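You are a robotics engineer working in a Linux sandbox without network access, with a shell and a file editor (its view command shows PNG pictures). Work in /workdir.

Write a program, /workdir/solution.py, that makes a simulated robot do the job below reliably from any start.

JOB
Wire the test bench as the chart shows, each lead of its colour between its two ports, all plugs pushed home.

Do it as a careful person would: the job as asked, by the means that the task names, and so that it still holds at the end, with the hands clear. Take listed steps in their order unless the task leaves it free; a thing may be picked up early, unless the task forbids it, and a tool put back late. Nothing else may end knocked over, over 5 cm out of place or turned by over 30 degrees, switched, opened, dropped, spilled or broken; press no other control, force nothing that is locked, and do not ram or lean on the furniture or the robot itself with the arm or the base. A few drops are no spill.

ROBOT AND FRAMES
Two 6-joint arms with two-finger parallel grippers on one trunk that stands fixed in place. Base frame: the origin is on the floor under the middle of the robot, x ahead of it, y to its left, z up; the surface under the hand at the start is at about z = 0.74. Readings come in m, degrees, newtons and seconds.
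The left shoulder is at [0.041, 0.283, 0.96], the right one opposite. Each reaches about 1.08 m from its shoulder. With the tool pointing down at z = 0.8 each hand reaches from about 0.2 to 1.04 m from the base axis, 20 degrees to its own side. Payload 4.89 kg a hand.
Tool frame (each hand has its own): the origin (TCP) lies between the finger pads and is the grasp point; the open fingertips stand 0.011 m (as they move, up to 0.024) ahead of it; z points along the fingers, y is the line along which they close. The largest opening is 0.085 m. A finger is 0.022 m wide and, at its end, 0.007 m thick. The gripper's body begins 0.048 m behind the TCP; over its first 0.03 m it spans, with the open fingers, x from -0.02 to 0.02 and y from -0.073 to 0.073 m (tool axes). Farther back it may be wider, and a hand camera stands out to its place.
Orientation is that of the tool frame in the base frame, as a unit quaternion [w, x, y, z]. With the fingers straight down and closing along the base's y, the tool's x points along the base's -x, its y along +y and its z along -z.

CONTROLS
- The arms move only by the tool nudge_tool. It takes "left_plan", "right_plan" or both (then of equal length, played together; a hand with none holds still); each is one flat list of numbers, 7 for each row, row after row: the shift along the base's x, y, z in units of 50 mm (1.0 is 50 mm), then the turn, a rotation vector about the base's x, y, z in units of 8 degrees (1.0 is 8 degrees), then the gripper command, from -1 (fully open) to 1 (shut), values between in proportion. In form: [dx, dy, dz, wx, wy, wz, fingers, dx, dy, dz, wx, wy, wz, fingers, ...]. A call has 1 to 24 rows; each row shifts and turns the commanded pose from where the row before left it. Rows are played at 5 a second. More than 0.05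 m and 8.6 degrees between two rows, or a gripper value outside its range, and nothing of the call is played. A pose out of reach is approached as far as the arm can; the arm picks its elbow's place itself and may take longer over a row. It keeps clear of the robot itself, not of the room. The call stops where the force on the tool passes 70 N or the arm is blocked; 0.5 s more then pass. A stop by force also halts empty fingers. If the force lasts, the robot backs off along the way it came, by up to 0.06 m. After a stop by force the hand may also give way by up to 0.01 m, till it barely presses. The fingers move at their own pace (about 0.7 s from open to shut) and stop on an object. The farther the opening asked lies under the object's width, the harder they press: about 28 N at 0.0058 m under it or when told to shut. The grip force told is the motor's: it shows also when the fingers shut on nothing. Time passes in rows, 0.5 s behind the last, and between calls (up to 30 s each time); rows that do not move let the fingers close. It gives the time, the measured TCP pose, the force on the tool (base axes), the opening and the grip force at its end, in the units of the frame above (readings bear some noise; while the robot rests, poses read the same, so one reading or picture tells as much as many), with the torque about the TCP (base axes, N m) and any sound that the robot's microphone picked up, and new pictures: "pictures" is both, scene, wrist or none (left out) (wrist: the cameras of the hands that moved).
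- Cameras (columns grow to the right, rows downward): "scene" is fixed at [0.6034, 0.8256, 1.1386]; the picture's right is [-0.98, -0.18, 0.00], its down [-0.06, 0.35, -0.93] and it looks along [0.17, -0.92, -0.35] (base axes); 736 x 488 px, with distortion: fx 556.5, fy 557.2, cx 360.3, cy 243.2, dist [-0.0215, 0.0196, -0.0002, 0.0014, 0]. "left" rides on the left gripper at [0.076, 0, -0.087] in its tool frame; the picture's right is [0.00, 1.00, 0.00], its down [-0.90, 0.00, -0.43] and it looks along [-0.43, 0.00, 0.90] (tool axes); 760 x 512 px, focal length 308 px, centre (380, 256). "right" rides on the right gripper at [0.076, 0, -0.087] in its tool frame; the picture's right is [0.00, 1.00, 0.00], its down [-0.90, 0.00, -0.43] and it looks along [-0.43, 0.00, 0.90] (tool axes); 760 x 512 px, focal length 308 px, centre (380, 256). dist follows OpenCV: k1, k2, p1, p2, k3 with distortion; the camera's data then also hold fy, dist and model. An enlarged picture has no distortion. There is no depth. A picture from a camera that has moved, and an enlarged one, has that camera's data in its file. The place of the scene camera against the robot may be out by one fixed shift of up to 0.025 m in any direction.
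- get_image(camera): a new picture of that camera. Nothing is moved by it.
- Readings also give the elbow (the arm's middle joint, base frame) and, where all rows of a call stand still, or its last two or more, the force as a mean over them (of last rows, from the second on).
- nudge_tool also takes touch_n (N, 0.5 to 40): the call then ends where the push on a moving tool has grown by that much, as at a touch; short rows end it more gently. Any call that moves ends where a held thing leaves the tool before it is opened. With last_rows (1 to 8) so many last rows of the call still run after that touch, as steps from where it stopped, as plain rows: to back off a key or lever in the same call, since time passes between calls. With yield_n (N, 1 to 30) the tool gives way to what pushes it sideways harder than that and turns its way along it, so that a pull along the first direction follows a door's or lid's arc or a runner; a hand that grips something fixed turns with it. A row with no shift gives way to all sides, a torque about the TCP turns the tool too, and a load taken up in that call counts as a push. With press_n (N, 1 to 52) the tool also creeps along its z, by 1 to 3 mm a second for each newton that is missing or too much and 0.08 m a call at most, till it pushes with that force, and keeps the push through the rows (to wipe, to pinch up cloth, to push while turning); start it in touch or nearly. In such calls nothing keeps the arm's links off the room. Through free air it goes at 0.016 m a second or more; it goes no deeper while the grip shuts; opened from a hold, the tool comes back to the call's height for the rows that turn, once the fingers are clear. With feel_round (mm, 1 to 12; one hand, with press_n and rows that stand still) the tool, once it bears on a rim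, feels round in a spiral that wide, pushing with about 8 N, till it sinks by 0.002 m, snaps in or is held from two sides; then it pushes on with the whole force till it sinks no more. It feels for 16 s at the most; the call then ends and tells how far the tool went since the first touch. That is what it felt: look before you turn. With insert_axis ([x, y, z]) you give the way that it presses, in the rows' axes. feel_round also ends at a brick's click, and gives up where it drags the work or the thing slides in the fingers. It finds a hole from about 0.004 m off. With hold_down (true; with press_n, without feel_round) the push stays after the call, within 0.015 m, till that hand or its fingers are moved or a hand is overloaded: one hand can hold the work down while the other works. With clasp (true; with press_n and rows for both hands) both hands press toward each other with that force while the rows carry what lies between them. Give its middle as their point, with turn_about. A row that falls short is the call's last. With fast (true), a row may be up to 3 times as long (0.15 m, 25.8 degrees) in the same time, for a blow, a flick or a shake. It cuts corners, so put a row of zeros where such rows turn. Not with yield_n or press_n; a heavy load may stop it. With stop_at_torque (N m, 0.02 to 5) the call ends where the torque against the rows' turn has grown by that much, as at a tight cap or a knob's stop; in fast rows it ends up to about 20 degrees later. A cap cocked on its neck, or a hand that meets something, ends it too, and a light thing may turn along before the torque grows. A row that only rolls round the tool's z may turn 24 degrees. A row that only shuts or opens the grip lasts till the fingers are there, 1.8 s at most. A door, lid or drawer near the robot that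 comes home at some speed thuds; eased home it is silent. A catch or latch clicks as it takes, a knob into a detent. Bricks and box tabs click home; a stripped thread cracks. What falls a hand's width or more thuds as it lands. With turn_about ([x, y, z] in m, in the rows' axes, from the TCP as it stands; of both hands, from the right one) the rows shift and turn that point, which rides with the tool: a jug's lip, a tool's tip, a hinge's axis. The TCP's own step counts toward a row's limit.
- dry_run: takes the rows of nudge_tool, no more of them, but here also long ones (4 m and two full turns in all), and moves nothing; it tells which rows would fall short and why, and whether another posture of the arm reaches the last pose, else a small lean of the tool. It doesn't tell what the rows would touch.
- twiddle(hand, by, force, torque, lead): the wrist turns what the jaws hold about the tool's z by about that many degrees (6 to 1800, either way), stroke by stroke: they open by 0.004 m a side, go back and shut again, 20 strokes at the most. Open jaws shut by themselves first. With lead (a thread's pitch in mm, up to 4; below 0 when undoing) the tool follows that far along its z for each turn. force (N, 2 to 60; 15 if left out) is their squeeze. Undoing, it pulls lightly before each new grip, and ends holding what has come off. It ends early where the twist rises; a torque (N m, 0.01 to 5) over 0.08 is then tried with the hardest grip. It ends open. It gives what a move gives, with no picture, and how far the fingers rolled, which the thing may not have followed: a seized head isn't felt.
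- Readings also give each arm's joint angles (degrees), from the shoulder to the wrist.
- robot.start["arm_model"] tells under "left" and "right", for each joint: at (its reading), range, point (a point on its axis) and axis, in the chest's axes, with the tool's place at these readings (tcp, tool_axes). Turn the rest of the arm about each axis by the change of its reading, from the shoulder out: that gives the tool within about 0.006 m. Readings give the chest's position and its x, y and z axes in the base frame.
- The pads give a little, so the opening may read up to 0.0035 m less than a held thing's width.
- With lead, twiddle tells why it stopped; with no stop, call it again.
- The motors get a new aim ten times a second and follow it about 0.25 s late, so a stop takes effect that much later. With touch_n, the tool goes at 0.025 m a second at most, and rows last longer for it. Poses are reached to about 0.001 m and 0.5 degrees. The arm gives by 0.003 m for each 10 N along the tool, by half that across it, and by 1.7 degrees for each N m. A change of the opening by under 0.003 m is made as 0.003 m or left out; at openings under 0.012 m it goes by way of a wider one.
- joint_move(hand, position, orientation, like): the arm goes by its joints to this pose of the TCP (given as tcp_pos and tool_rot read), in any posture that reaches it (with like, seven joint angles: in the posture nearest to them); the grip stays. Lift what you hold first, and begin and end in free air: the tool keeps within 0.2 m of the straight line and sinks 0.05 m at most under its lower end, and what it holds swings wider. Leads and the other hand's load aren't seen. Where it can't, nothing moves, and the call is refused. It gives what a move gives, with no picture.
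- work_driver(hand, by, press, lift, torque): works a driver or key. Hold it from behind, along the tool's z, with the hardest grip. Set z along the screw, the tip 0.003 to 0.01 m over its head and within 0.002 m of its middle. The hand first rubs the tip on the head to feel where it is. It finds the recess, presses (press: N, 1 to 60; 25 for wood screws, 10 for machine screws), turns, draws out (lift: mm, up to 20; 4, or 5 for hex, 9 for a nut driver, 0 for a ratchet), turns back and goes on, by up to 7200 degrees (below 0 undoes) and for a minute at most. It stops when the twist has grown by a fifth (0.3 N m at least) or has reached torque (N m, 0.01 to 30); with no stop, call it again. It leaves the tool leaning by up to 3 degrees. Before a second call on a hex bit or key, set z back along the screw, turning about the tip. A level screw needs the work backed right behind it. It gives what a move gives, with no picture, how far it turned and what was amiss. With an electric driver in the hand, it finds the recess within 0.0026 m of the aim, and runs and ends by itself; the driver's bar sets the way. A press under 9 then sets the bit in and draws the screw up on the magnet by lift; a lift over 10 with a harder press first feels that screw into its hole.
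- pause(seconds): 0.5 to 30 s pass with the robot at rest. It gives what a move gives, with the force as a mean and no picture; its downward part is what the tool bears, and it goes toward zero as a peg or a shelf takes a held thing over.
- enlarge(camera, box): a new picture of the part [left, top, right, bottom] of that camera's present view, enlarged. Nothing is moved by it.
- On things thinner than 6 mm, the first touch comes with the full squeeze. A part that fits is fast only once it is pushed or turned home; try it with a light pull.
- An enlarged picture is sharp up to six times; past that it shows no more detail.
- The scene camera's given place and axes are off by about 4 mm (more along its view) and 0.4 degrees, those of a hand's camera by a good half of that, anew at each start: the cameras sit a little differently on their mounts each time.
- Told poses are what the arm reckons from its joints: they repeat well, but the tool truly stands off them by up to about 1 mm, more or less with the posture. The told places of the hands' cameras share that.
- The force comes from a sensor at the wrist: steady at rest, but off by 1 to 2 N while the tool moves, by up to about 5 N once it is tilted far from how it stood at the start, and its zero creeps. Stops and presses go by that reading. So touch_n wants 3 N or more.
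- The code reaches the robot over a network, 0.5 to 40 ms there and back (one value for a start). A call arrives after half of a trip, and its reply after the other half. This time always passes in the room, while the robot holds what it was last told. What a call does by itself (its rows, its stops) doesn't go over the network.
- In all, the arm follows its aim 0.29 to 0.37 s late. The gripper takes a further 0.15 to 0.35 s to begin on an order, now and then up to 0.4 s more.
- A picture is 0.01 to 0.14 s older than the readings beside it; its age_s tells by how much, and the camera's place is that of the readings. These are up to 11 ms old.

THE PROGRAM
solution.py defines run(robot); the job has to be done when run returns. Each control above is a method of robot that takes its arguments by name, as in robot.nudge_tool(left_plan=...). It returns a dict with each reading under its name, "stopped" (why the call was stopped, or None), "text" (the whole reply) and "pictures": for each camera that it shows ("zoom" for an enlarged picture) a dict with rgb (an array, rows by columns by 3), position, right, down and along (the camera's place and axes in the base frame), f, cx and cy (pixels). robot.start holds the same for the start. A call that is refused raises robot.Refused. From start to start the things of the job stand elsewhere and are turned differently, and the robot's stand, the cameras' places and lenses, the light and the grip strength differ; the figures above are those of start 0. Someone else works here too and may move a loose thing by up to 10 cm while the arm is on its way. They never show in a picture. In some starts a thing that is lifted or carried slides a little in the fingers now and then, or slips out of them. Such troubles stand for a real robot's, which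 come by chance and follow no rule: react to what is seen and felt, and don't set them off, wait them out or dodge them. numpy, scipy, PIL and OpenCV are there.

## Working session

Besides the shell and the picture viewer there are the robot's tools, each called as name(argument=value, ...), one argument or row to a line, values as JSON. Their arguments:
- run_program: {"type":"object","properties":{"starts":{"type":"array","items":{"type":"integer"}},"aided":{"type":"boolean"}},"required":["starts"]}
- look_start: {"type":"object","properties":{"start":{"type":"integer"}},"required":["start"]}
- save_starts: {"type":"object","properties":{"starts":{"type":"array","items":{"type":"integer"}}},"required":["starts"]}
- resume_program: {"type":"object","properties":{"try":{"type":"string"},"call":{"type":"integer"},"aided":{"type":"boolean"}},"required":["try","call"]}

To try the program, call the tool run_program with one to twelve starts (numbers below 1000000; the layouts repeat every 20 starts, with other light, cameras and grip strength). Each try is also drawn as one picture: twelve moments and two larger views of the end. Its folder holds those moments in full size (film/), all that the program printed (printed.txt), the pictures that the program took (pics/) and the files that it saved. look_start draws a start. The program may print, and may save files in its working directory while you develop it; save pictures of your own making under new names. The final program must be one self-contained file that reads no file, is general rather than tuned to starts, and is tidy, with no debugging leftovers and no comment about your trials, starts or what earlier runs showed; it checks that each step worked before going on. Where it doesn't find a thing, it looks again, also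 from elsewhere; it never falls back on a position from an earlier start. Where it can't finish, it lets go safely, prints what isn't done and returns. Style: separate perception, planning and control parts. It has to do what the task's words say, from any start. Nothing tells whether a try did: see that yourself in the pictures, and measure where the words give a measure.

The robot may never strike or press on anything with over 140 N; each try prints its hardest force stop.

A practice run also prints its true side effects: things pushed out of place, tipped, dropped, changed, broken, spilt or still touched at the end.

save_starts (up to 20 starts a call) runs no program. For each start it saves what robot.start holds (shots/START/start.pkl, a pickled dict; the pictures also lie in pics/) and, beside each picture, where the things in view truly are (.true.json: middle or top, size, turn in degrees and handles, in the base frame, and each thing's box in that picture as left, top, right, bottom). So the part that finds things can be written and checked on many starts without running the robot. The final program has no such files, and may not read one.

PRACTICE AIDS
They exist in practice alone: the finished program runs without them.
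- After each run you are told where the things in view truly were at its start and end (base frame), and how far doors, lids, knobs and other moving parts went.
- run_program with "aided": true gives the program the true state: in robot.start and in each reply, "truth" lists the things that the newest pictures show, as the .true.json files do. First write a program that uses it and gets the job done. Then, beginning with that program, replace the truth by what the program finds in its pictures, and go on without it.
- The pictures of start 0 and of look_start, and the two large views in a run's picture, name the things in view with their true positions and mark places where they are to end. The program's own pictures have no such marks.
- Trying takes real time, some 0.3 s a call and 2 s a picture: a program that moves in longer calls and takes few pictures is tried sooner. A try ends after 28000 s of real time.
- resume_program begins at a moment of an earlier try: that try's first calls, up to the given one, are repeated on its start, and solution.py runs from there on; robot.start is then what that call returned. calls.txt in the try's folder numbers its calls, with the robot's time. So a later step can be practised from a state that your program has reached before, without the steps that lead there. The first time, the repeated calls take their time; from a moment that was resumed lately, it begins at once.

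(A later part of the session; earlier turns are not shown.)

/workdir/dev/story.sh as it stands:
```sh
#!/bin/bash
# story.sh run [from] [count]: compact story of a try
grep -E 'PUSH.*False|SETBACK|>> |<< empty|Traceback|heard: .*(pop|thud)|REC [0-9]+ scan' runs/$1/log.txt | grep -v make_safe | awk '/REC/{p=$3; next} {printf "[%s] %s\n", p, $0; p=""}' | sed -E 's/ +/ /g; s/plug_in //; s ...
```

```bash
cd /workdir; ls; ls runs | tail -20; wc -l src/*; dev/story.sh 024_start58206 | head -150
```

```text
dev
pics
runs
shots
solution.py
src
start0
019_start58206
019_start731204
019_start870016
019_start990010
022_start102
022_start305
022_start58206
022_start77702
022_start900004
022_start900009
022_start900011
022_start900018
023_start4
023_start9
024_start102
024_start305
024_start4413
024_start58206
024_start900011
024_start900016
  304 src/00_parts.py
  191 src/10_views.py
  186 src/20_survey.py
  218 src/30_leads.py
   65 src/40_held.py
   68 src/50_reach.py
  389 src/55_plan.py
  277 src/60_arm.py
  347 src/70_job.py
 2045 total
[] 0 >> survey 
[8] 44 >> rake right yellow test (0.868,-0.177,80) from [ 0.8757 -0.198 0.0263] to [ 0.826 -0.198 0.0263]
[12] 62 >> rake right red test (0.869,-0.277,77) from [ 0.8811 -0.2769 0.0263] to [ 0.8331 -0.2769 0.0263]
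[16] 81 >> right red test (0.820,-0.266,91) -> the right red socket landing [ 0.7196 -0.1064 0. ]
[28] 140 >> right red test (0.739,-0.106,97) -> the left red socket
[40] 180 >> right yellow test (0.775,-0.491,-105) -> the right yellow socket roll -12 landing [ 0.6983 -0.2451 0. ]
[52] 234 >> right RESET -> the right yellow socket roll -12 landing [ 0.8134 -0.1952 0. ]
[] 244 mv r t248 21 [ 0.8424 -0.4747 0.0611] 0.3 19.9 -12.0 F [-0.1 -0.2 -1.1] gap 0.0101 heard: pop
[62] 293 >> right RESET -> the right yellow socket roll -12 landing [ 0.6785 -0.261 0. ]
[] 303 mv r t301 21 [ 0.842 -0.4757 0.0616] -0.2 20.3 -12.0 F [ 0.6 0.1 -1.2] gap 0.0101 heard: pop
[] 335 PUSH right test False from [-4.8 0.2 -0.4] to [9.2 0.2 0.3] port [ 0.9047 -0.4798 0.04 ] tilt 22 prot 4.0
[74] 346 >> right RESET -> the right yellow socket roll -12 landing [ 0.7888 -0.201 0. ]
[] 355 mv r t350 21 [ 0.8425 -0.4748 0.0621] 0.1 20.0 -12.1 F [ 0. -0.1 -0.6] gap 0.0101 heard: pop
[84] 404 >> right yellow test (0.781,-0.218,83) -> the left yellow socket
[88] 408 !! something lies in the fingers' way
[90] 413 >> right RESET -> the right yellow socket roll -12 landing [ 0.6983 -0.2453 0. ]
[] 424 mv r t414 21 [ 0.8429 -0.4754 0.0617] 0.0 20.1 -12.3 F [ 0.6 -0.4 -1. ] gap 0.0101 heard: pop
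[100] 471 >> right RESET -> the right yellow socket roll -12 landing [ 0.8134 -0.1953 0. ]
[] 482 mv r t466 21 [ 0.8428 -0.4752 0.0611] 0.5 20.0 -12.0 F [ 0.1 -0.3 0. ] gap 0.0101 heard: pop
[110] 631 >> right RESET -> the right yellow socket roll -12 landing [ 0.7194 -0.2312 0. ]
[] 644 mv r t518 21 [ 0.8424 -0.4755 0.0612] -0.3 20.3 -11.9 F [ 0.6 -0.9 -0.9] gap 0.0101 heard: pop
[120] 716 >> right RESET -> the right yellow socket roll -12 landing [ 0.7888 -0.201 0. ]
[] 732 mv r t568 21 [ 0.8424 -0.4757 0.0617] 0.2 19.9 -12.3 F [ 0.5 -0.9 -0.6] gap 0.0101 heard: pop
[130] 806 >> right RESET -> the right yellow socket roll -12 landing [ 0.6785 -0.2609 0. ]
[] 823 mv r t620 21 [ 0.8425 -0.4748 0.062 ] 0.1 19.9 -11.9 F [ 0.3 -0.4 -0.6] gap 0.0101 heard: pop
[140] 893 >> right RESET -> the right yellow socket roll -12 landing [ 0.7648 -0.2091 0. ]
[] 910 mv r t670 21 [ 0.8424 -0.4749 0.0616] 0.1 20.2 -12.0 F [ 0.4 -0.6 -0.7] gap 0.0101 heard: pop
[] 965 PUSH right test False from [-4.8 0.1 -0.6] to [10.8 0.1 -0. ] port [ 0.9047 -0.4797 0.04 ] tilt 22 prot 3.8
[152] 987 >> right RESET -> the right yellow socket roll -12 landing [ 0.6983 -0.2451 0. ]
[] 1002 mv r t722 21 [ 0.8423 -0.4756 0.0613] 0.1 20.4 -12.0 F [ 0.1 -1.4 -0.7] gap 0.0101 heard: pop
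[162] 1062 >> right RESET -> the right yellow socket roll -12 landing [ 0.8134 -0.1951 0. ]
[] 1074 mv r t774 21 [ 0.8418 -0.4752 0.0617] 0.1 19.8 -12.1 F [ 0.3 -0.7 -0.7] gap 0.0101 heard: pop
[172] 1127 >> right RESET -> the right yellow socket roll -12 landing [ 0.7416 -0.2193 0. ]
[] 1138 mv r t826 21 [ 0.8425 -0.4755 0.0614] 0.0 20.4 -12.1 F [ 0.8 -0.5 -0.8] gap 0.0101 heard: pop
[] 1179 PUSH right test False from [-5.3 0.1 0.1] to [12.5 0. -0.2] port [ 0.9048 -0.4799 0.04 ] tilt 22 prot 4.2
[184] 1192 >> right RESET -> the right yellow socket roll -12 landing [ 0.7648 -0.2092 0. ]
[] 1204 mv r t877 21 [ 0.8426 -0.4752 0.0614] -0.0 19.9 -12.1 F [ 0.6 -0.4 -0.5] gap 0.0101 heard: pop
[] 1246 PUSH right test False from [-5.3 -0.8 -0.6] to [ 9.7 -0.1 0.1] port [ 0.9049 -0.48 0.04 ] tilt 22 prot 4.1
[196] 1260 >> right RESET -> the right yellow socket roll -12 landing [ 0.7194 -0.2314 0. ]
[] 1271 mv r t929 21 [ 0.8421 -0.4758 0.0621] 0.1 19.8 -12.0 F [ 0. -0.4 -1. ] gap 0.0101 heard: pop
[206] 1319 >> right RESET -> the right yellow socket roll -12 landing [ 0.7888 -0.2012 0. ]
[] 1329 mv r t980 21 [ 0.8424 -0.475 0.0613] 0.5 20.0 -12.0 F [ 0.5 -0.1 -0.7] gap 0.0101 heard: pop
[216] 1376 >> right RESET -> the right yellow socket roll -12 landing [ 0.7416 -0.2192 0. ]
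[] 1386 mv r t1031 21 [ 0.8426 -0.4759 0.0618] 0.0 19.9 -12.5 F [ 0.7 0.1 -0.6] gap 0.0101 heard: pop
[226] 1433 >> right RESET -> the right yellow socket roll -12 landing [ 0.6785 -0.2613 0. ]
[] 1442 mv r t1082 21 [ 0.8433 -0.4758 0.0616] 0.1 19.7 -12.1 F [ 0.4 -1.1 -0.3] gap 0.0101 heard: pop
[236] 1488 >> right RESET -> the right yellow socket roll -12 landing [ 0.7648 -0.2091 0. ]
[] 1499 mv r t1134 21 [ 0.8425 -0.476 0.0612] 0.2 19.9 -12.1 F [ 0.2 -0.7 -0.3] gap 0.0101 heard: pop
[246] 1548 >> right RESET -> the right yellow socket roll -12 landing [ 0.7194 -0.2314 0. ]
[] 1557 mv r t1185 21 [ 0.8424 -0.4747 0.0618] 0.1 19.8 -12.2 F [ 0. -1. -0.3] gap 0.0101 heard: pop
[] 1594 PUSH right test False from [-4.5 0.3 -0.8] to [ 9.6 -0.3 0.3] port [ 0.9047 -0.4795 0.04 ] tilt 22 prot 4.2
[258] 1607 >> right yellow test (0.731,-0.293,144) -> the left yellow socket
[270] 1654 >> right blue test (0.756,-0.156,88) -> the right blue socket roll -20 landing [ 0.8134 -0.2347 0. ]
[282] 1722 >> right RESET -> the right blue socket roll -20 landing [ 0.7416 -0.2593 0. ]
[] 1733 mv r t1337 21 [ 0.8428 -0.5122 0.0612] -0.0 20.1 -20.0 F [-0.2 -0.4 -1.2] gap 0.0101 heard: pop
[292] 1787 >> right blue test (0.745,-0.261,101) -> the left blue socket
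[304] 1833 >> right black test (0.710,-0.535,-90) -> the right black socket landing [ 0.6983 -0.0857 0. ]
[316] 1893 >> right black test (0.692,-0.100,102) -> the left black socket
[328] 1950 >> clear right narrow (0.812,-0.018,-94) -> [0.7474 0.0005] yaw 80 ANCHOR white wide (0.721,0.352,109)
[336] 2031 >> clear left wide (0.721,0.352,109) -> [0.658 0.2015] yaw 90
[342] 2077 >> left wide (0.753,0.193,99) -> hub port 4 landing [0.7434 0.2727 0. ]
[354] 2151 >> left narrow (0.733,0.255,93) -> the yellow phone
[366] 2204 >> right wide (0.681,-0.322,-93) -> hub port 3 landing [ 0.7211 -0.2007 0. ]
[378] 2280 >> right narrow (0.712,-0.189,-99) -> the pink phone
[390] 2347 >> left wide (0.679,0.304,92) -> hub port 1 landing [ 0.7206 -0.1287 0. ]
[402] 2446 >> right narrow (0.729,-0.125,-94) -> the green phone
[414] 2518 >> left wide (0.656,0.205,89) -> hub port 2 landing [0.7 0.3184 0. ]
[426] 2622 >> left narrow (0.696,0.312,105) -> the red phone
[430] 2686 >> recheck 0
[] 2686 >> empty_among 
[] 2713 << empty_among []
```

```bash
cd /workdir; cat src/55_plan.py
```

```text
# ======================================================================================
# Planning: which plug goes where, and how
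# ======================================================================================

GRASP_TILT = 20.0           # leaves plug and port in the camera's view between the fingers
UPRIGHT_TILT = 4.0          # keeps the camera over the devices
RAKE_TILT = 15.0
RAKE_OPENING = 0.004
GRASP_SETBACK = 0.0238      # of the fingertips' lowest corner behind a plug's front
GRASP_PLAY = 0.008          # of the opening over a plug's width
TRAVEL_HEIGHT = 0.13
SETTING_HEIGHT = 0.018      # from which a plug is lowered to the table by feel
HANG_HEIGHT = 0.40          # at which a lead hangs clear of everything
FAR_STANDOFF = 0.090        # at which the camera sees a held plug against the table
NEAR_STANDOFF = 0.020
HANDS_APART = 0.28          # at the least, when both work at once
MOST_CROWDING = 0.06        # of the fingers' places beside a plug that is to be grasped
LAYING_RADIUS = 0.345       # of the hand's arc round the tip of the free plug, so that the cable never buckles
LANDING_RADIUS = 0.29       # of a free plug round the port that holds its lead's other end


def fingertip_pose(point, yaw, tilt):
    """The pose that sets the lowest corner of the fingertips on the table at that point."""
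    return placing(np.array([PAD_HALF_WIDTH, 0.0, TIP_REACH]), [*point[:2], 0.0], yaw, tilt)


def grasp_pose(plug, tilt=GRASP_TILT):
    return fingertip_pose(plug.point(-GRASP_SETBACK), plug.yaw, tilt)


def hold_of(plug, grasp):
    """How a plug sits in fingers that shut on it with their tips on the table."""
    front = (plug.point(0.0) - grasp.position) @ grasp.axes
    return Hold(plug.colour, plug.kind, front * (1.0, 0.0, 1.0), grasp.tilt)


def usual_hold(kind):
    plug = Plug("", kind, kind.height / 2 * UP, 0.0, 0.0)
    return hold_of(plug, grasp_pose(plug))


def hand_points(opening):
    """Points on the gripper and its camera, in the tool frame."""
    rises = np.array([0.0, 0.012, 0.025, 0.037, 0.039, 0.047, 0.055, 0.063, 0.072, 0.09])
    widths = opening / 2 + np.interp(rises, [0.0, 0.037, 0.039, 0.09], [0.0075, 0.010, 0.023, 0.054])
    depths = np.interp(rises, [0.037, 0.06], [PAD_HALF_WIDTH, 0.02])
    fingers = [(x * depth, y * width, TIP_REACH - rise) for rise, width, depth in zip(rises, widths, depths)
               for x in (-1, 0, 1) for y in (-1, -0.6, 0.6, 1)]
    return np.array(fingers + list(itertools.product((0.06, 0.08, 0.098), (-0.02, 0.0, 0.02), [-0.058])))


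@dataclass
class Plugging:
    """A plug's way into its port, from the table or, with no `plug`, out of that same port.

    For a lead's first plug, `landing` is where the other one comes to lie.
    """
    arm: object
    plug: Plug
    link: Link
    port: Port
    roll: float
    paths: list
    landing: np.ndarray = None


@dataclass
class Clearing:
    """A lead is lifted by one plug and laid out elsewhere.

    If `rough`, cables may lie beside that plug.  Meanwhile the other hand holds the plug `anchor`, if any.
    """
    arm: object
    plug: Plug
    tilt: float
    paths: list
    rough: bool = False
    anchor: Plug = None


@dataclass
class Raking:
    """The shut fingers go down behind a lead at `start` and draw it away from the devices."""
    arm: object
    plug: Plug
    start: Pose
    end: Pose


class Planner:
    """Chooses arms, grasps and paths on the surveyed bench."""

    def __init__(self, bench, arms):
        self.bench, self.arms = bench, arms
        self.tried = []

    def tries_near(self, place):
        """How often the fingers have gone for something at that place in vain."""
        return sum(np.linalg.norm((place - other)[:2]) < 0.012 for other in self.tried)

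    # ---- the hand's way

    def viewpoint(self, eye, tilt, slack, preferred):
        """The arm and pose that bring a camera to that place, or within `slack` of it along y."""
        options = []
        for arm in self.arms:
            for shift in sorted(np.linspace(-slack, slack, 13), key=abs):
                pose = placing(CAMERA_PLACE, eye + shift * LEFT, 0.0, tilt)
                if arm.kinematics.allows(pose, self.bench):
                    options.append((abs(shift) + slack / 2 * (arm is not preferred), arm, pose))
                    break
        if not options:
            raise Setback("no arm reaches a place to look from")
        return min(options, key=lambda option: option[0])[1:]

    def route(self, arm, start, goal):
        """The poses that lead from one pose to another over everything on the table."""
        first, last = (pose.at_height(max(pose.position[2], TRAVEL_HEIGHT)) for pose in (start, goal))
        for spare in (0.0, 0.25, 0.33, 0.42):
            inner = [replace(pose, position=np.array([min(pose.position[0], self.bench.face - spare / 2),
                                                      max(pose.position[1], self.bench.right + spare),
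                                                      pose.position[2]])) for pose in (first, last)]
            route = [first, *inner, last] if spare else [first, last]
            if arm.kinematics.allows_path(route, self.bench):
                return route + [goal]
        return [first, last, goal]

    def hand_is_clear(self, pose, opening, margin=0.005):
        """Whether the hand can come down to that pose past the devices and the plugs in them."""
        points = pose.position + hand_points(opening) @ pose.axes.T
        places = np.array([port.position[1] for port in self.bench.ports])
        tops = np.array([PHONE_HEIGHT if port.kind is NARROW else DEVICE_HEIGHT for port in self.bench.ports])
        near = np.abs(points[:, 1:2] - places) < np.abs(points[:, 1:2] - places).min(1, keepdims=True) + 0.025
        blocked = self.bench.in_row(points, margin) & (points[:, 2] < (near * tops).max(1) + 0.003)
        for port in self.bench.ports:
            if port.filled:
                blocked |= ((points[:, 0] > port.cable_end[0] - 0.012) & (points[:, 2] < PORT_HEIGHT + 0.008)
                            & (np.abs(points[:, 1] - port.position[1]) < port.kind.width / 2 + 0.005))
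        return not blocked.any()

    def has_room(self, plug, tilt=GRASP_TILT):
        return (self.hand_is_clear(grasp_pose(plug, tilt), plug.kind.width + GRASP_PLAY)
                and self.bench.edge_distance(plug.point(-GRASP_SETBACK)) > 0.002)

    def lies_free(self, scan, plug, tilt=GRASP_TILT, rough=False):
        return ((rough or scan.crowding(plug) < MOST_CROWDING) and self.tries_near(plug.position) < 2 + 2 * rough
                and self.has_room(plug, tilt))

    def close_look(self, arm, plug):
        """The pose over a plug from which the arm's camera looks most steeply at it, or None."""
        poses = (grasp_pose(plug).shifted(0.10 * UP + ahead * heading(plug.yaw)) for ahead in (0.04, 0.015, -0.01))
        return next((pose for pose in poses if arm.kinematics.allows(pose, self.bench)), None)

    def can_grasp(self, arm, plug, tilt=GRASP_TILT):
        return arm.kinematics.allows(grasp_pose(plug, tilt), self.bench) and self.close_look(arm, plug) is not None

    @functools.lru_cache(maxsize=32)
    def grasps(self, plug):
        """The arms and tilts with which a plug can be grasped."""
        return [(arm, tilt) for tilt in (UPRIGHT_TILT, GRASP_TILT) if self.has_room(plug, tilt)
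                for arm in self.arms if self.can_grasp(arm, plug, tilt)]

    def roll_for(self, arm, port):
        """The least roll about a round pin with which an arm serves a port, or None if it cannot."""
        hold = usual_hold(port.kind)
        for roll in (0.0, -12.0, -20.0, -27.0, -34.0) if port.kind is TEST else (0.0,):
            if all(arm.kinematics.allows(hold.pose_at(port, standoff, roll), self.bench)
                   for standoff in (FAR_STANDOFF, -port.kind.tip_length - 0.004)):
                return roll
        return None

    def servers(self, port):
        """The arms that serve a port, each with its roll, the handiest first."""
        rolls = [(arm, self.roll_for(arm, port)) for arm in self.arms]
        return sorted((pair for pair in rolls if pair[1] is not None),
                      key=lambda pair: (-pair[1], np.linalg.norm(port.position - pair[0].kinematics.points[0])))

    # ---- laying a lead out

    def lifting(self, arm, start, drawn=False):
        """The path that lifts a lead clear of everything from the hold at `start`, or None.

        The lead is peeled off the table or, if `drawn`, first drawn out along itself.
        """
        bench, ahead = self.bench, heading(start.yaw)
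        path = [start.shifted(0.05 * UP), start.shifted(0.17 * ahead + 0.16 * UP) if drawn else start.shifted(0.07 * UP)]
        top = replace(start, position=np.clip(path[-1].position - 0.12 * ahead,
                                              (bench.front + 0.125, bench.right + 0.33, HANG_HEIGHT),
                                              (bench.front + 0.16, bench.left - 0.12, HANG_HEIGHT)), roll=0.0)
        inward = unit((arm.kinematics.points[0] - top.position) * (1.0, 1.0, 0.0))
        for nearer, lower in itertools.product(np.arange(0.0, 0.21, 0.025), (0.0, 0.015, 0.03)):
            near = top.shifted(nearer * inward - lower * UP)
            if arm.kinematics.allows(near, bench):
                return path + [near] if arm.kinematics.allows_path(path + [near], bench) else None
        return None

    def laying(self, arm, lift, landing, goal):
        """Three paths for a lead: the lift, the way to hang over `landing`, and the arc that lays it toward `goal`.

        Returns None if the arm cannot follow them.
        """
        way = unit((goal.position - landing) * (1.0, 1.0, 0.0))
        for drag, lean in ((0.015, 0.0), (0.015, -18.0), (0.015, 18.0), (0.05, 0.0)) if lift else ():
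            tip = landing - (0.018 + drag) * way
            arc = [Pose(tip + (LAYING_RADIUS + 0.003 * count) * (np.cos(angle) * way + np.sin(angle) * UP),
                        yaw_of(way), lift[-1].tilt, lean * max(1.0 - count / 3, 0.0))
                   for count, angle in enumerate(np.radians([71.0, 60.0, 48.0, 36.0, 25.0, 16.0]))]
            hang = arc[0].shifted(0.045 * UP)
            if arm.kinematics.allows_path([lift[-1], hang, *arc, goal], self.bench):
                return [lift, [hang], [*arc, goal]]
        return None

    def landing_cost(self, scan, plug):
        """How bad a place this is for a plug that lands only roughly where it should."""
        overhang = 0.045 - self.bench.edge_distance(plug.position + 0.055 * heading(plug.yaw))
        if overhang > 0.03 or not self.has_room(plug):
            return np.inf
        return 4.0 * scan.clutter_at(plug.position) + 15.0 * max(overhang, 0.0) + 0.3 * self.tries_near(plug.position)

    def landings(self, scan, link, port):
        """The best places for the free plug of a lead whose other end goes into `port`, each with its cost."""
        other, options = link.other(port), []
        servers = self.servers(other)
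        for yaw in np.sign(other.position[1] - port.position[1]) * np.arange(101.0, 132.0, 5.0):
            plug = Plug(link.colour, other.kind, port.cable_end * (1, 1, 0) + LANDING_RADIUS * heading(yaw), yaw, 1.0)
            cost = self.landing_cost(scan, plug) + 0.004 * abs(abs(yaw) - 120.0)
            if cost < np.inf and any(self.can_grasp(arm, plug) for arm, _ in servers):
                options.append((cost, plug.position))
        return sorted(options, key=lambda option: option[0])

    # ---- plugging in

    def traps(self, link, lead):
        """Whether a link's loop would keep a lead from being taken.

        A test lead can be drawn out by an end that lies free, but under a phone's loop a lead drags the phone.
        """
        loops = [other for other in self.bench.links if other is link or not other.open_ports]
        return link.covers(lead.line) and (link.colour == "white" or not any(
            self.grasps(plug) and not any(loop.covers(plug.position, 0.02) for loop in loops) for plug in lead.plugs))

    def first_plug(self, scan, leads, links, harmless=False):
        """The best plan for starting one of these leads, or None; if `harmless`, its loop is to trap no other.

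        A phone's plug is never the first, since it cannot be drawn out again without dragging the phone.
        """
        options = []
        for link, port in ((link, port) for link in links for port in link.ports if port.kind is not NARROW):
            for lead in leads:
                covered = [other for other in leads if other is not lead and link.covers(other.line)]
                plugs = [plug for plug in lead.plugs if (plug.colour, plug.kind) == (link.colour, port.kind)
                         and self.lies_free(scan, plug)]
                if harmless and any(self.traps(link, other) for other in covered):
                    continue
                for (cost, landing), plug in itertools.product(plugs and self.landings(scan, link, port), plugs):
                    cost += (0.3 * (len(covered) - len(lead.plugs)) + 0.5 * len(lead.under)
                             - 4.0 * lead.line[:, 0].mean() + 10.0 * scan.crowding(plug)
                             + 0.5 * (1.0 - plug.score + self.tries_near(plug.position)))
                    options.append((cost, plug, link, port, landing))
        for _, plug, link, port, landing in sorted(options, key=lambda option: option[0]):
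            for arm, roll in self.servers(port):
                goal = usual_hold(port.kind).pose_at(port, FAR_STANDOFF, roll)
                lift = (arm, GRASP_TILT) in self.grasps(plug) and self.lifting(arm, grasp_pose(plug))
                paths = self.laying(arm, lift, landing, goal)
                if paths:
                    return Plugging(arm, plug, link, port, roll, paths, landing)
        return None

    def fresh_start(self, scan, link):
        """A plan that draws a half-wired lead's plug out, lays the lead anew and plugs it in again; or None."""
        port = link.other(*link.open_ports)
        servers = [] if port.kind is NARROW else self.servers(port)
        for (_, landing), (arm, roll) in itertools.product(self.landings(scan, link, port), servers):
            start, goal = (usual_hold(port.kind).pose_at(port, standoff, roll) for standoff in (0.03, FAR_STANDOFF))
            paths = self.laying(arm, self.lifting(arm, start), landing, goal)
            if paths:
                return Plugging(arm, None, link, port, roll, paths, landing)
        return None

    def second_plug(self, plug, link):
        """The plan for finishing a lead with this plug, or None."""
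        port, = link.open_ports
        for arm, roll in self.servers(port):
            goal = usual_hold(port.kind).pose_at(port, FAR_STANDOFF, roll)
            path = [grasp_pose(plug).shifted(0.06 * UP), goal.shifted(0.025 * UP), goal]
            if self.can_grasp(arm, plug) and arm.kinematics.allows_path(path, self.bench):
                return Plugging(arm, plug, link, port, roll, [path])
        return None

    # ---- getting leads out of the way

    def resting_places(self, scan, plug, lead):
        """Where a lead that is held by this plug can be laid clear of all loops, best first.

        Each place is the lead as it will lie, with the held plug first.
        """
        bench, options = self.bench, []
        others = np.array([other.position for other in scan.plugs if other not in lead.plugs]).reshape(-1, 1, 3)
        for x, y, yaw in itertools.product(bench.front + np.arange(0.04, 0.15, 0.015),
                                           np.arange(bench.right + 0.12, bench.left - 0.03, 0.04),
                                           (-100.0, -90.0, -80.0, 80.0, 90.0, 100.0)):
            held = replace(plug, position=np.array([x, y, 0.0]), yaw=yaw)
            free = Plug(plug.colour, {WIDE: NARROW, NARROW: WIDE, TEST: TEST}[plug.kind],
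                        held.point(-LEAD_SPAN), -yaw, 1.0)
            line = np.linspace(held.position, free.position, 18)
            if (free.position[1] < bench.right + 0.12 or not scan.shows(line + 0.03 * heading(yaw))
                    or not scan.shows(free.point(0.04)) or any(link.covers(line, 0.02) for link in bench.links)):
                continue
            gaps = np.linalg.norm(others - line, axis=-1).min(1)
            cost = (self.landing_cost(scan, free) + 3.0 * scan.clutter_at(held.position)
                    + 4.0 * np.mean([scan.clutter_at(point) for point in line])
                    + 15.0 * (0.045 - gaps).clip(0).sum() + 0.3 * np.linalg.norm(line.mean(0) - lead.line.mean(0)))
            if cost < np.inf:
                options.append((cost, Lead([held, free], line)))
        return [place for _, place in sorted(options, key=lambda option: option[0])]

    def laying_aside(self, scan, plug, lead, links, arms, drawn=False):
        """A plan for one of these arms to lay a lead where it is in no loop's way and can be started; or None."""
        lifts = [(arm, tilt, self.lifting(arm, grasp_pose(plug, tilt), drawn))
                 for arm, tilt in self.grasps(plug) if arm in arms]
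        for place, (arm, tilt, lift) in itertools.product(lifts and self.resting_places(scan, plug, lead)[:40], lifts):
            held, free = place.plugs
            paths = self.laying(arm, lift, free.position, grasp_pose(held, tilt).shifted(SETTING_HEIGHT * UP))
            if paths and self.first_plug(scan, [place], links):
                return Clearing(arm, plug, tilt, paths)
        return None

    def clearing(self, scan, leads, links, rough=False):
        """A plan that lays one of these leads aside, or None."""
        options = [(10.0 * scan.crowding(plug) - lead.line[:, 0].mean() + 0.02 * (plug.kind is NARROW)
                    + 0.3 * len(lead.under) + self.tries_near(plug.position), plug, lead)
                   for lead in leads for plug in lead.plugs if self.lies_free(scan, plug, UPRIGHT_TILT, rough)]
        for _, plug, lead in sorted(options, key=lambda option: option[0]):
            plan = self.laying_aside(scan, plug, lead, links, self.arms)
            if plan:
                return replace(plan, rough=rough)
        return None

    def parting(self, scan, leads, links):
        """A plan that draws a twisted lead out of its twin, which the other hand holds by the far end; or None."""
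        options = [(plug, lead, anchor) for lead in leads if lead.twin
                   for plug, anchor in itertools.product(lead.plugs, lead.twin.plugs)
                   if abs(plug.position[1] - anchor.position[1]) > HANDS_APART
                   and all(self.lies_free(scan, end, UPRIGHT_TILT) for end in (plug, anchor))]
        for plug, lead, anchor in sorted(options, key=lambda option: -option[1].line[:, 0].mean()):
            arm, helper = self.arms if plug.position[1] > anchor.position[1] else self.arms[::-1]
            plan = ((helper, UPRIGHT_TILT) in self.grasps(anchor)
                    and self.laying_aside(scan, plug, lead, links, [arm], drawn=True))
            if plan:
                return replace(plan, anchor=anchor)
        return None

    def raking(self, scan, leads):
        """A plan that draws a plug of these leads away from the devices where it is too near for the hand."""
        options = []
        for plug in (plug for lead in leads for plug in lead.plugs):
            if plug.position[0] < self.bench.face - 0.075 or self.has_room(plug) or self.tries_near(plug.position) > 2:
                continue
            for point in (plug.position, *scan.course(plug, 0.15)):
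                along = np.linalg.norm(point - plug.position)
                behind = point[0] + (0.006 if along else plug.kind.width / 2 + 0.004)
                corner = np.array([min(behind, self.bench.face - 0.027), point[1], 0.0])
                stroke = self.bench.face - 0.075 - along / 3 - corner[0]
                start = fingertip_pose(corner, 0.0, RAKE_TILT)
                if stroke < -0.005 and self.hand_is_clear(start, RAKE_OPENING, margin=0.003):
                    under = scan.taken_share(corner + (0.001, -0.011, 0.0), corner + (0.022, 0.011, 0.0))
                    swept = scan.taken_share(corner + (stroke - 0.025, -0.03, 0.0), corner + (-0.018, 0.03, 0.0))
                    options.append((100.0 * (behind - corner[0]) + 3.0 * along + 3.0 * under + 3.0 * swept
                                    + 0.5 * self.tries_near(start.position), start, stroke, plug))
        for _, start, stroke, plug in sorted(options, key=lambda option: option[0]):
            end = start.shifted(stroke * FORWARD)
            for arm in self.arms:
                if arm.kinematics.allows_path([start.at_height(TRAVEL_HEIGHT), start, end], self.bench):
                    return Raking(arm, plug, start, end)
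        return None

    def toward_start(self, scan, leads, links, tidy):
        """The next move toward starting one of these leads, or None.

        If `tidy`, twisted leads are parted first, and leads that a loop would trap are got out of the way.
        """
        in_the_way = [lead for lead in leads if tidy and any(self.traps(link, lead) for link in links)]
        return (tidy and self.parting(scan, leads, links) or self.first_plug(scan, leads, links, harmless=True)
                or self.clearing(scan, in_the_way, links) or self.raking(scan, in_the_way)
                or self.clearing(scan, in_the_way, links, rough=True) or self.first_plug(scan, leads, links)
                or self.clearing(scan, leads, links) or self.raking(scan, leads)
                or self.clearing(scan, leads, links, rough=True))
```

```bash
cd /workdir; cat src/70_job.py
```

```text
# ======================================================================================
# Control: handling plugs and leads
# ======================================================================================

TOUCH_FORCE = 4.0
PUSH_FORCE = 21.0
REGRIP = np.array([-0.003, 0.0, -0.002])
CLOSE_STANDOFF = 0.005      # of a plug's tip from its port when the push begins
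FACE_DOUBT = 0.0033         # how far a device's face may lie behind its seen place


class Handler:
    """Carries out the planner's plans with the rig's working arm."""

    def __init__(self, rig):
        self.rig = rig

    @property
    def arm(self):
        return self.rig.arm

    # ---- taking and leaving

    def look_closely(self, plug, rough):
        """The plug as it lies now, from a close view."""
        self.rig.go(self.rig.planner.close_look(self.arm, plug))
        scan = Scan([self.arm.zoom_at(plug.position, 2.8)], self.rig.bench,
                    plug.position - 0.05, plug.position + 0.05, 0.0003)
        seen = next((seen for seen in scan.plugs if seen.matches(plug, 0.012, 25.0)), None)
        if seen is None:
            raise Setback("the plug no longer lies where it was seen")
        if scan.crowding(seen) > MOST_CROWDING and not rough:
            raise Setback("something lies in the fingers' way")
        return seen

    def touch_down(self, pose):
        """Lower the fingertips until they touch.  Tells whether that was on the bare table."""
        arm = self.arm
        arm.move(pose.shifted(0.03 * UP), pose.shifted(0.013 * UP), stride=0.025)
        if not arm.feel(pose.position - 0.007 * UP - arm.position, TOUCH_FORCE):
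            raise Setback("the table was not felt")
        height = arm.position[2] - pose.position[2]
        if height > (0.0015 if arm.felt_heights else 0.0022):
            return False
        arm.felt_heights.append(height + arm.level)
        arm.shift(0.0008 * UP)
        return True

    def grips(self, kind):
        """Whether the fingers are shut on the sides of such a part."""
        widths = (kind.width, kind.height) if kind is TEST else (kind.width,)
        return self.arm.holds and any(abs(self.arm.gap - width) < 0.0009 for width in widths)

    def grasp(self, plug, tilt=GRASP_TILT, rough=False):
        arm, tried = self.arm, self.rig.planner.tried
        tried.append(plug.position)
        arm.opening = plug.kind.width + GRASP_PLAY
        plug = self.look_closely(plug, rough)
        if not self.touch_down(grasp_pose(plug, tilt)) and not rough:
            raise Setback("the fingers came down on something")
        arm.set_opening(0.0)
        if not self.grips(plug.kind):
            self.arm.let_go()
            raise Setback("the fingers did not get a proper hold")
        tried.pop()
        return hold_of(plug, arm.pose)

    def grasp_in(self, port, roll):
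        """Take the plug in a port.  Tells whether it is still there."""
        arm, pose = self.arm, usual_hold(port.kind).pose_at(port, -port.kind.tip_length, roll)
        arm.opening = port.kind.width + GRASP_PLAY
        self.rig.go(pose.shifted(-0.06 * pose.axes[:, 2]))
        arm.move(pose, stride=0.012)
        arm.set_opening(0.0)
        port.filled = self.grips(port.kind)
        if not port.filled:
            self.arm.let_go()
        return port.filled

    def draw_out(self, plan):
        if not self.grasp_in(plan.port, plan.roll):
            raise Setback(f"the plug has left {plan.port.name}")
        self.arm.shift(-0.04 * FORWARD, stride=0.002)
        if not self.arm.heard("pop") and not self.grips(plan.port.kind):
            raise Setback(f"the plug stayed in {plan.port.name}")
        plan.port.filled = False
        return replace(usual_hold(plan.port.kind), colour=plan.link.colour)

    def carry(self, paths):
        """Follow these paths, and let the lead come to rest after each."""
        for path in paths:
            self.arm.move(*path, stride=0.03, rest=3)

    def put_down(self):
        """Lower what the fingers hold the last bit of the way to the table, and leave it there."""
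        self.arm.feel((0.002 - SETTING_HEIGHT) * UP, TOUCH_FORCE, stride=0.003)
        self.arm.let_go()

    def make_safe(self):
        """After a setback: lay down whatever is in the fingers, and clear the table."""
        arm, bench = self.arm, self.rig.bench
        if not arm.holds:
            return self.arm.let_go()
        place = np.clip(arm.position, (bench.front + 0.08, bench.right + 0.15, 0.05),
                        (bench.face - 0.16, bench.left - 0.08, HANG_HEIGHT))
        arm.move(replace(arm.pose, position=place),
                 fingertip_pose(place, arm.pose.yaw, arm.pose.tilt).shifted(SETTING_HEIGHT * UP), stride=0.02)
        return self.put_down()

    # ---- plugging in

    def inspect(self, hold, port, roll):
        """How the plug sits in the fingers, seen in front of its port against the table."""
        arm, seen, best_share = self.arm, hold, 0.3
        for standoff, aside in ((0.0, 0.0), (0.015, 0.015), (0.015, -0.015)):
            if standoff:
                arm.move(hold.pose_at(port, FAR_STANDOFF + standoff, roll).shifted(aside * LEFT), stride=0.02)
            if not self.grips(hold.kind):
                raise Setback("the plug has turned in the fingers or left them")
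            measured, share = measure_hold(arm.zoom((380, 305), 5.0), arm.position, arm.axes, hold, arm.gap)
            if share > best_share:
                seen, best_share = measured, share
            if share > 0.5:
                break
        if not 4.0 < seen.tilt < 36.0 or seen.protrusion < -0.002:
            raise Setback("the plug sits badly in the fingers")
        return seen

    def tip_offset(self, hold, port):
        """Where the held plug's tip is, counted from the port."""
        return self.arm.position + self.arm.axes @ hold.tip - port.position

    def aim(self, hold, port, roll):
        """Line the tip up with the port, just in front of it.  Returns where the port was seen from."""
        arm = self.arm
        for reach, standoff in ((0.006, NEAR_STANDOFF), (0.003, 0.009)):
            view = arm.zoom_at(port.position, 5.0)
            position, clearness = locate_port(view, port, reach)
            if clearness > 0.5:
                port.position = position
            if standoff == NEAR_STANDOFF:
                arm.move(hold.pose_at(port, standoff + 0.02, roll), hold.pose_at(port, standoff, roll), stride=0.02)
            else:
                arm.shift(-standoff * FORWARD - self.tip_offset(hold, port))
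        arm.shift(-CLOSE_STANDOFF * FORWARD - self.tip_offset(hold, port))
        return view.eye

    def push(self, distance):
        """Push toward the devices, by that distance at most.  Tells whether a plug snapped home."""
        arm = self.arm
        arm.heard("snap")
        arm.feel((distance + ARM_GIVE * PUSH_FORCE + 0.004) * FORWARD, PUSH_FORCE, stride=0.0013)
        if arm.force[0] < -5.0:
            arm.shift(ARM_GIVE * arm.force[0] * FORWARD)
        return bool(arm.heard("snap"))

    def push_again(self, kind):
        """Take a plug that is most of the way in farther back, where the fingers cannot hinder it, and push."""
        arm = self.arm
        arm.set_opening(arm.gap + 0.005)
        arm.shift(REGRIP)
        arm.set_opening(0.0)
        if not self.grips(kind):
            raise Setback("the plug did not stay in its port")
        return self.push(0.004)

    def insert(self, hold, port, roll):
        """Push the held plug home.  The port's place is corrected by what is seen and felt of it."""
        arm, depth = self.arm, port.kind.tip_length
        for _ in range(5):
            hold = self.inspect(hold, port, roll)
            eye = self.aim(hold, port, roll)
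            snapped = self.push(CLOSE_STANDOFF + depth)
            reached = self.tip_offset(hold, port)[0]
            if snapped or reached > 0.45 * depth:
                # A plug snaps a little before it is fully home, so it is pushed again in any case.
                if self.push_again(port.kind) or snapped:
                    return
                hold = replace(hold, front=hold.front - REGRIP @ arm.axes)
            elif reached < FACE_DOUBT:
                # The tip has felt the face, so the port lies where its line of sight meets that.
                height = along_ray(eye, port.position, 0, port.position[0] + reached)[2]
                port.position = along_ray(eye, port.position, 2, np.clip(height, PORT_HEIGHT - 0.003,
                                                                         PORT_HEIGHT + 0.003))
            arm.shift(-(reached + NEAR_STANDOFF) * FORWARD, stride=0.005)
            arm.heard("pop")
            arm.move(hold.pose_at(port, FAR_STANDOFF, roll), stride=0.02)
        raise Setback(f"the plug did not go into {port.name}")

    def plug_in(self, plan):
        self.rig.use(plan.arm)
        hold = self.grasp(plan.plug) if plan.plug else self.draw_out(plan)
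        self.carry(plan.paths)
        target = replace(plan.port)
        self.insert(hold, target, plan.roll)
        plan.port.position[1], plan.port.filled = target.position[1], True
        self.arm.let_go()

    def press(self, port):
        """Push the plug in a port once more.  Tells whether it had come loose or out."""
        arm, roll = self.rig.planner.servers(port)[0]
        self.rig.use(arm)
        loose = not self.grasp_in(port, roll) or self.push(port.kind.tip_length / 2)
        self.arm.let_go()
        return loose

    # ---- getting leads out of the way

    def hold_down(self, plan):
        """Take the plan's anchor with the other hand.  That keeps it till the context ends."""
        helper = self.rig.use(self.rig.other(plan.arm))
        self.grasp(plan.anchor, UPRIGHT_TILT)
        return self.rig.beside(helper)

    def clear(self, plan):
        self.rig.use(plan.arm)
        with self.hold_down(plan) if plan.anchor else contextlib.nullcontext():
            self.grasp(plan.plug, plan.tilt, plan.rough)
            self.carry(plan.paths[:1])
        self.carry(plan.paths[1:])
        self.put_down()

    def rake(self, plan):
        arm = self.rig.use(plan.arm)
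        self.rig.planner.tried += [plan.plug.position, plan.start.position]
        arm.opening = RAKE_OPENING
        self.rig.go(plan.start.at_height(TRAVEL_HEIGHT))
        arm.move(plan.start.shifted(0.05 * UP), stride=0.025)
        if not self.touch_down(plan.start):
            arm.shift(-0.0006 * UP)
        arm.shift(plan.end.position - plan.start.position, stride=0.008)
        arm.shift(0.005 * FORWARD + 0.002 * UP)
        self.arm.let_go()


# ======================================================================================
# Control: the job
# ======================================================================================

MOST_STEPS = 50             # for each group of four leads
MOST_TIDYING = 9            # of those steps, the ones that get leads out from under the loops to come
VIEW_SHIFTS = (0.0, 0.12, -0.12, 0.0, 0.28, -0.28)


class Job:
    """Wires the bench: first the test leads, then the charging leads."""

    def __init__(self, robot):
        self.rig = Rig(robot)
        self.planner, self.handler = self.rig.planner, Handler(self.rig)
        self.misses = self.tidyings = 0

    def scan(self, y):
        """The table round that place, seen from another side after each look that led to nothing."""
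        return self.rig.scan(y + VIEW_SHIFTS[self.misses % len(VIEW_SHIFTS)])

    def carry_out(self, plan):
        if not plan:
            self.misses += 1
            raise Setback("no plug was found that can be taken")
        self.misses = 0
        self.tidyings += not isinstance(plan, Plugging)
        {Plugging: self.handler.plug_in, Clearing: self.handler.clear, Raking: self.handler.rake}[type(plan)](plan)

    def start_lead(self, links, middle):
        scan = self.scan(middle)
        leads = scan.leads([link.colour for link in links])
        plan = self.planner.toward_start(scan, leads, links, tidy=self.tidyings < MOST_TIDYING)
        if isinstance(plan, Plugging):
            plan.link.landing, plan.link.strangers = plan.landing, scan.plugs
        self.carry_out(plan)

    def finish_lead(self, link):
        planner, home = self.planner, link.other(*link.open_ports)
        scan = self.scan((home.position[1] + link.landing[1]) / 2)
        plug = scan.loose_end(link)
        plan = plug and planner.lies_free(scan, plug) and planner.second_plug(plug, link)
        if not plan and (plug or self.misses):
            planner.tried.append(link.landing)
            plan = planner.fresh_start(scan, link)
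            if plan:
                link.landing, link.strangers = plan.landing, [other for other in scan.plugs if other is not plug]
        self.carry_out(plan or plug and planner.raking(scan, [Lead([plug], plug.line)]))

    def pops_heard(self):
        return sum(arm.heard("pop") for arm in self.rig.arms)

    def recheck(self, pops):
        """Look which plugs have come out; feel for more while that does not account for the pops heard."""
        filled = [port for port in self.rig.bench.ports if port.filled]
        for port in self.rig.empty_among(filled):
            port.filled, pops = False, pops - 1
        for port in filled:
            if port.filled and pops > 0:
                pops -= self.handler.press(port)

    def step(self, links):
        pops = self.pops_heard()
        started = [link for link in self.rig.bench.links if len(link.open_ports) == 1]
        if pops:
            self.recheck(pops)
        elif started:
            self.finish_lead(started[self.misses // 2 % len(started)])
        else:
            self.start_lead([link for link in links if link.open_ports],
                            np.mean([port.position[1] for link in links for port in link.ports]))

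    def attempt(self, action, *arguments):
        """Carry out an action, and after a setback get the hand empty and clear of the table."""
        for _ in range(4):
            try:
                action(*arguments)
                return
            except Setback as setback:
                print(f"Setback: {setback}.")
                action, arguments = self.handler.make_safe, ()

    def wire(self, links):
        self.misses = self.tidyings = 0
        for _ in range(MOST_STEPS):
            if self.misses < 2 * len(VIEW_SHIFTS) and any(link.open_ports for link in links):
                self.attempt(self.step, links)

    def run(self):
        """Do the job.  Returns the chart's lines that are not wired."""
        self.rig.survey()
        links = self.rig.bench.links
        for _ in range(3):
            self.wire([link for link in links if link.colour != "white"])
            self.wire([link for link in links if link.colour == "white"])
            self.attempt(self.recheck, self.pops_heard())
            if not any(link.open_ports for link in links):
                break
        self.attempt(self.rig.park, self.rig.arm)
        return [link for link in links if link.open_ports]


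def run(robot):
    try:
        unwired = Job(robot).run()
    except Setback as setback:
        print(f"The bench is not wired: {setback}.")
        return
    for link in unwired:
        print(f"Not done: the {link}.")
    if not unwired:
        print("All eight leads are wired as the chart shows.")
```

```bash
cd /workdir; cat dev/scans.py; cat dev/story.sh; cat /tmp/plan.py; grep -n "^\[5[0-2]\]\|^\[6[0-2]\]" runs/024_start58206/log.txt | cut -c1-260 | head -40
```

```text
"""python3 dev/scans.py run:n,n,n [run:n...] [-c cols] [-s scale]"""
exec(open('/workdir/dev/lib.py').read())
A=sys.argv[1:]; opt=lambda k,d: float(A[A.index(k)+1]) if k in A else d
ims=[]
for a in A:
    if ':' not in a: continue
    run,ns=a.split(':')
    for n in map(int,ns.split(',')):
        f=sorted(f for f in recs(run,'scan')+recs(run,'close')*('-n' in A) if int(os.path.basename(f)[:4])<=n)[-1]
        d=load(f); sc=Scan(*d); im=draw_scan(sc,d[0],opt('-s',0.45)); 
        if 'close' not in f: im=im[:,:int(1300*opt('-s',0.45))] if '-w' not in A else im
        ims.append(text(im,tag(f)))
sheet(ims,int(opt('-c',2)))
#!/bin/bash
# story.sh run [from] [count]: compact story of a try
grep -E 'PUSH.*False|SETBACK|>> |<< empty|Traceback|heard: .*(pop|thud)|REC [0-9]+ scan' runs/$1/log.txt | grep -v make_safe | awk '/REC/{p=$3; next} {printf "[%s] %s\n", p, $0; p=""}' | sed -E 's/ +/ /g; s/plug_in //; s/ roll 0//; s/ landing None//; s/!! SETBACK/!!/; s/ rough False//; s/white //' | cut -c1-130 | awk '{k=$0; sub(/^[^ ]* [0-9]+ /,"",k); if(k==prev){n++}else{if(n)print "   x" n+1; n=0; print}; prev=k}' | tail -n +${2:-1} | head -${3:-200}
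exec(open('/workdir/dev/lib.py').read())
class A:
    def __init__(s,o): s.side,s.kinematics=o.side,o.kinematics
for a in sys.argv[1:]:
    run,ns=a.split(':')
    for n in ns.split(','):
        P,links,sc,v=state(run,int(n)); P.arms=[A(o) for o in P.arms]
        t=[l for l in links if l.open_ports and l.colour!='white']; links=t or [l for l in links if l.open_ports]
        t=time.time(); leads=sc.leads([l.colour for l in links]); p=P.toward_start(sc,leads,links,True)
        print(run,n,type(p).__name__,p and (p.arm.side,pl(p.plug),getattr(p,'anchor',None) and pl(p.anchor),getattr(p,'rough',''),getattr(getattr(p,'port',0),'name','')),'%.0fs'%(time.time()-t),flush=True)
```

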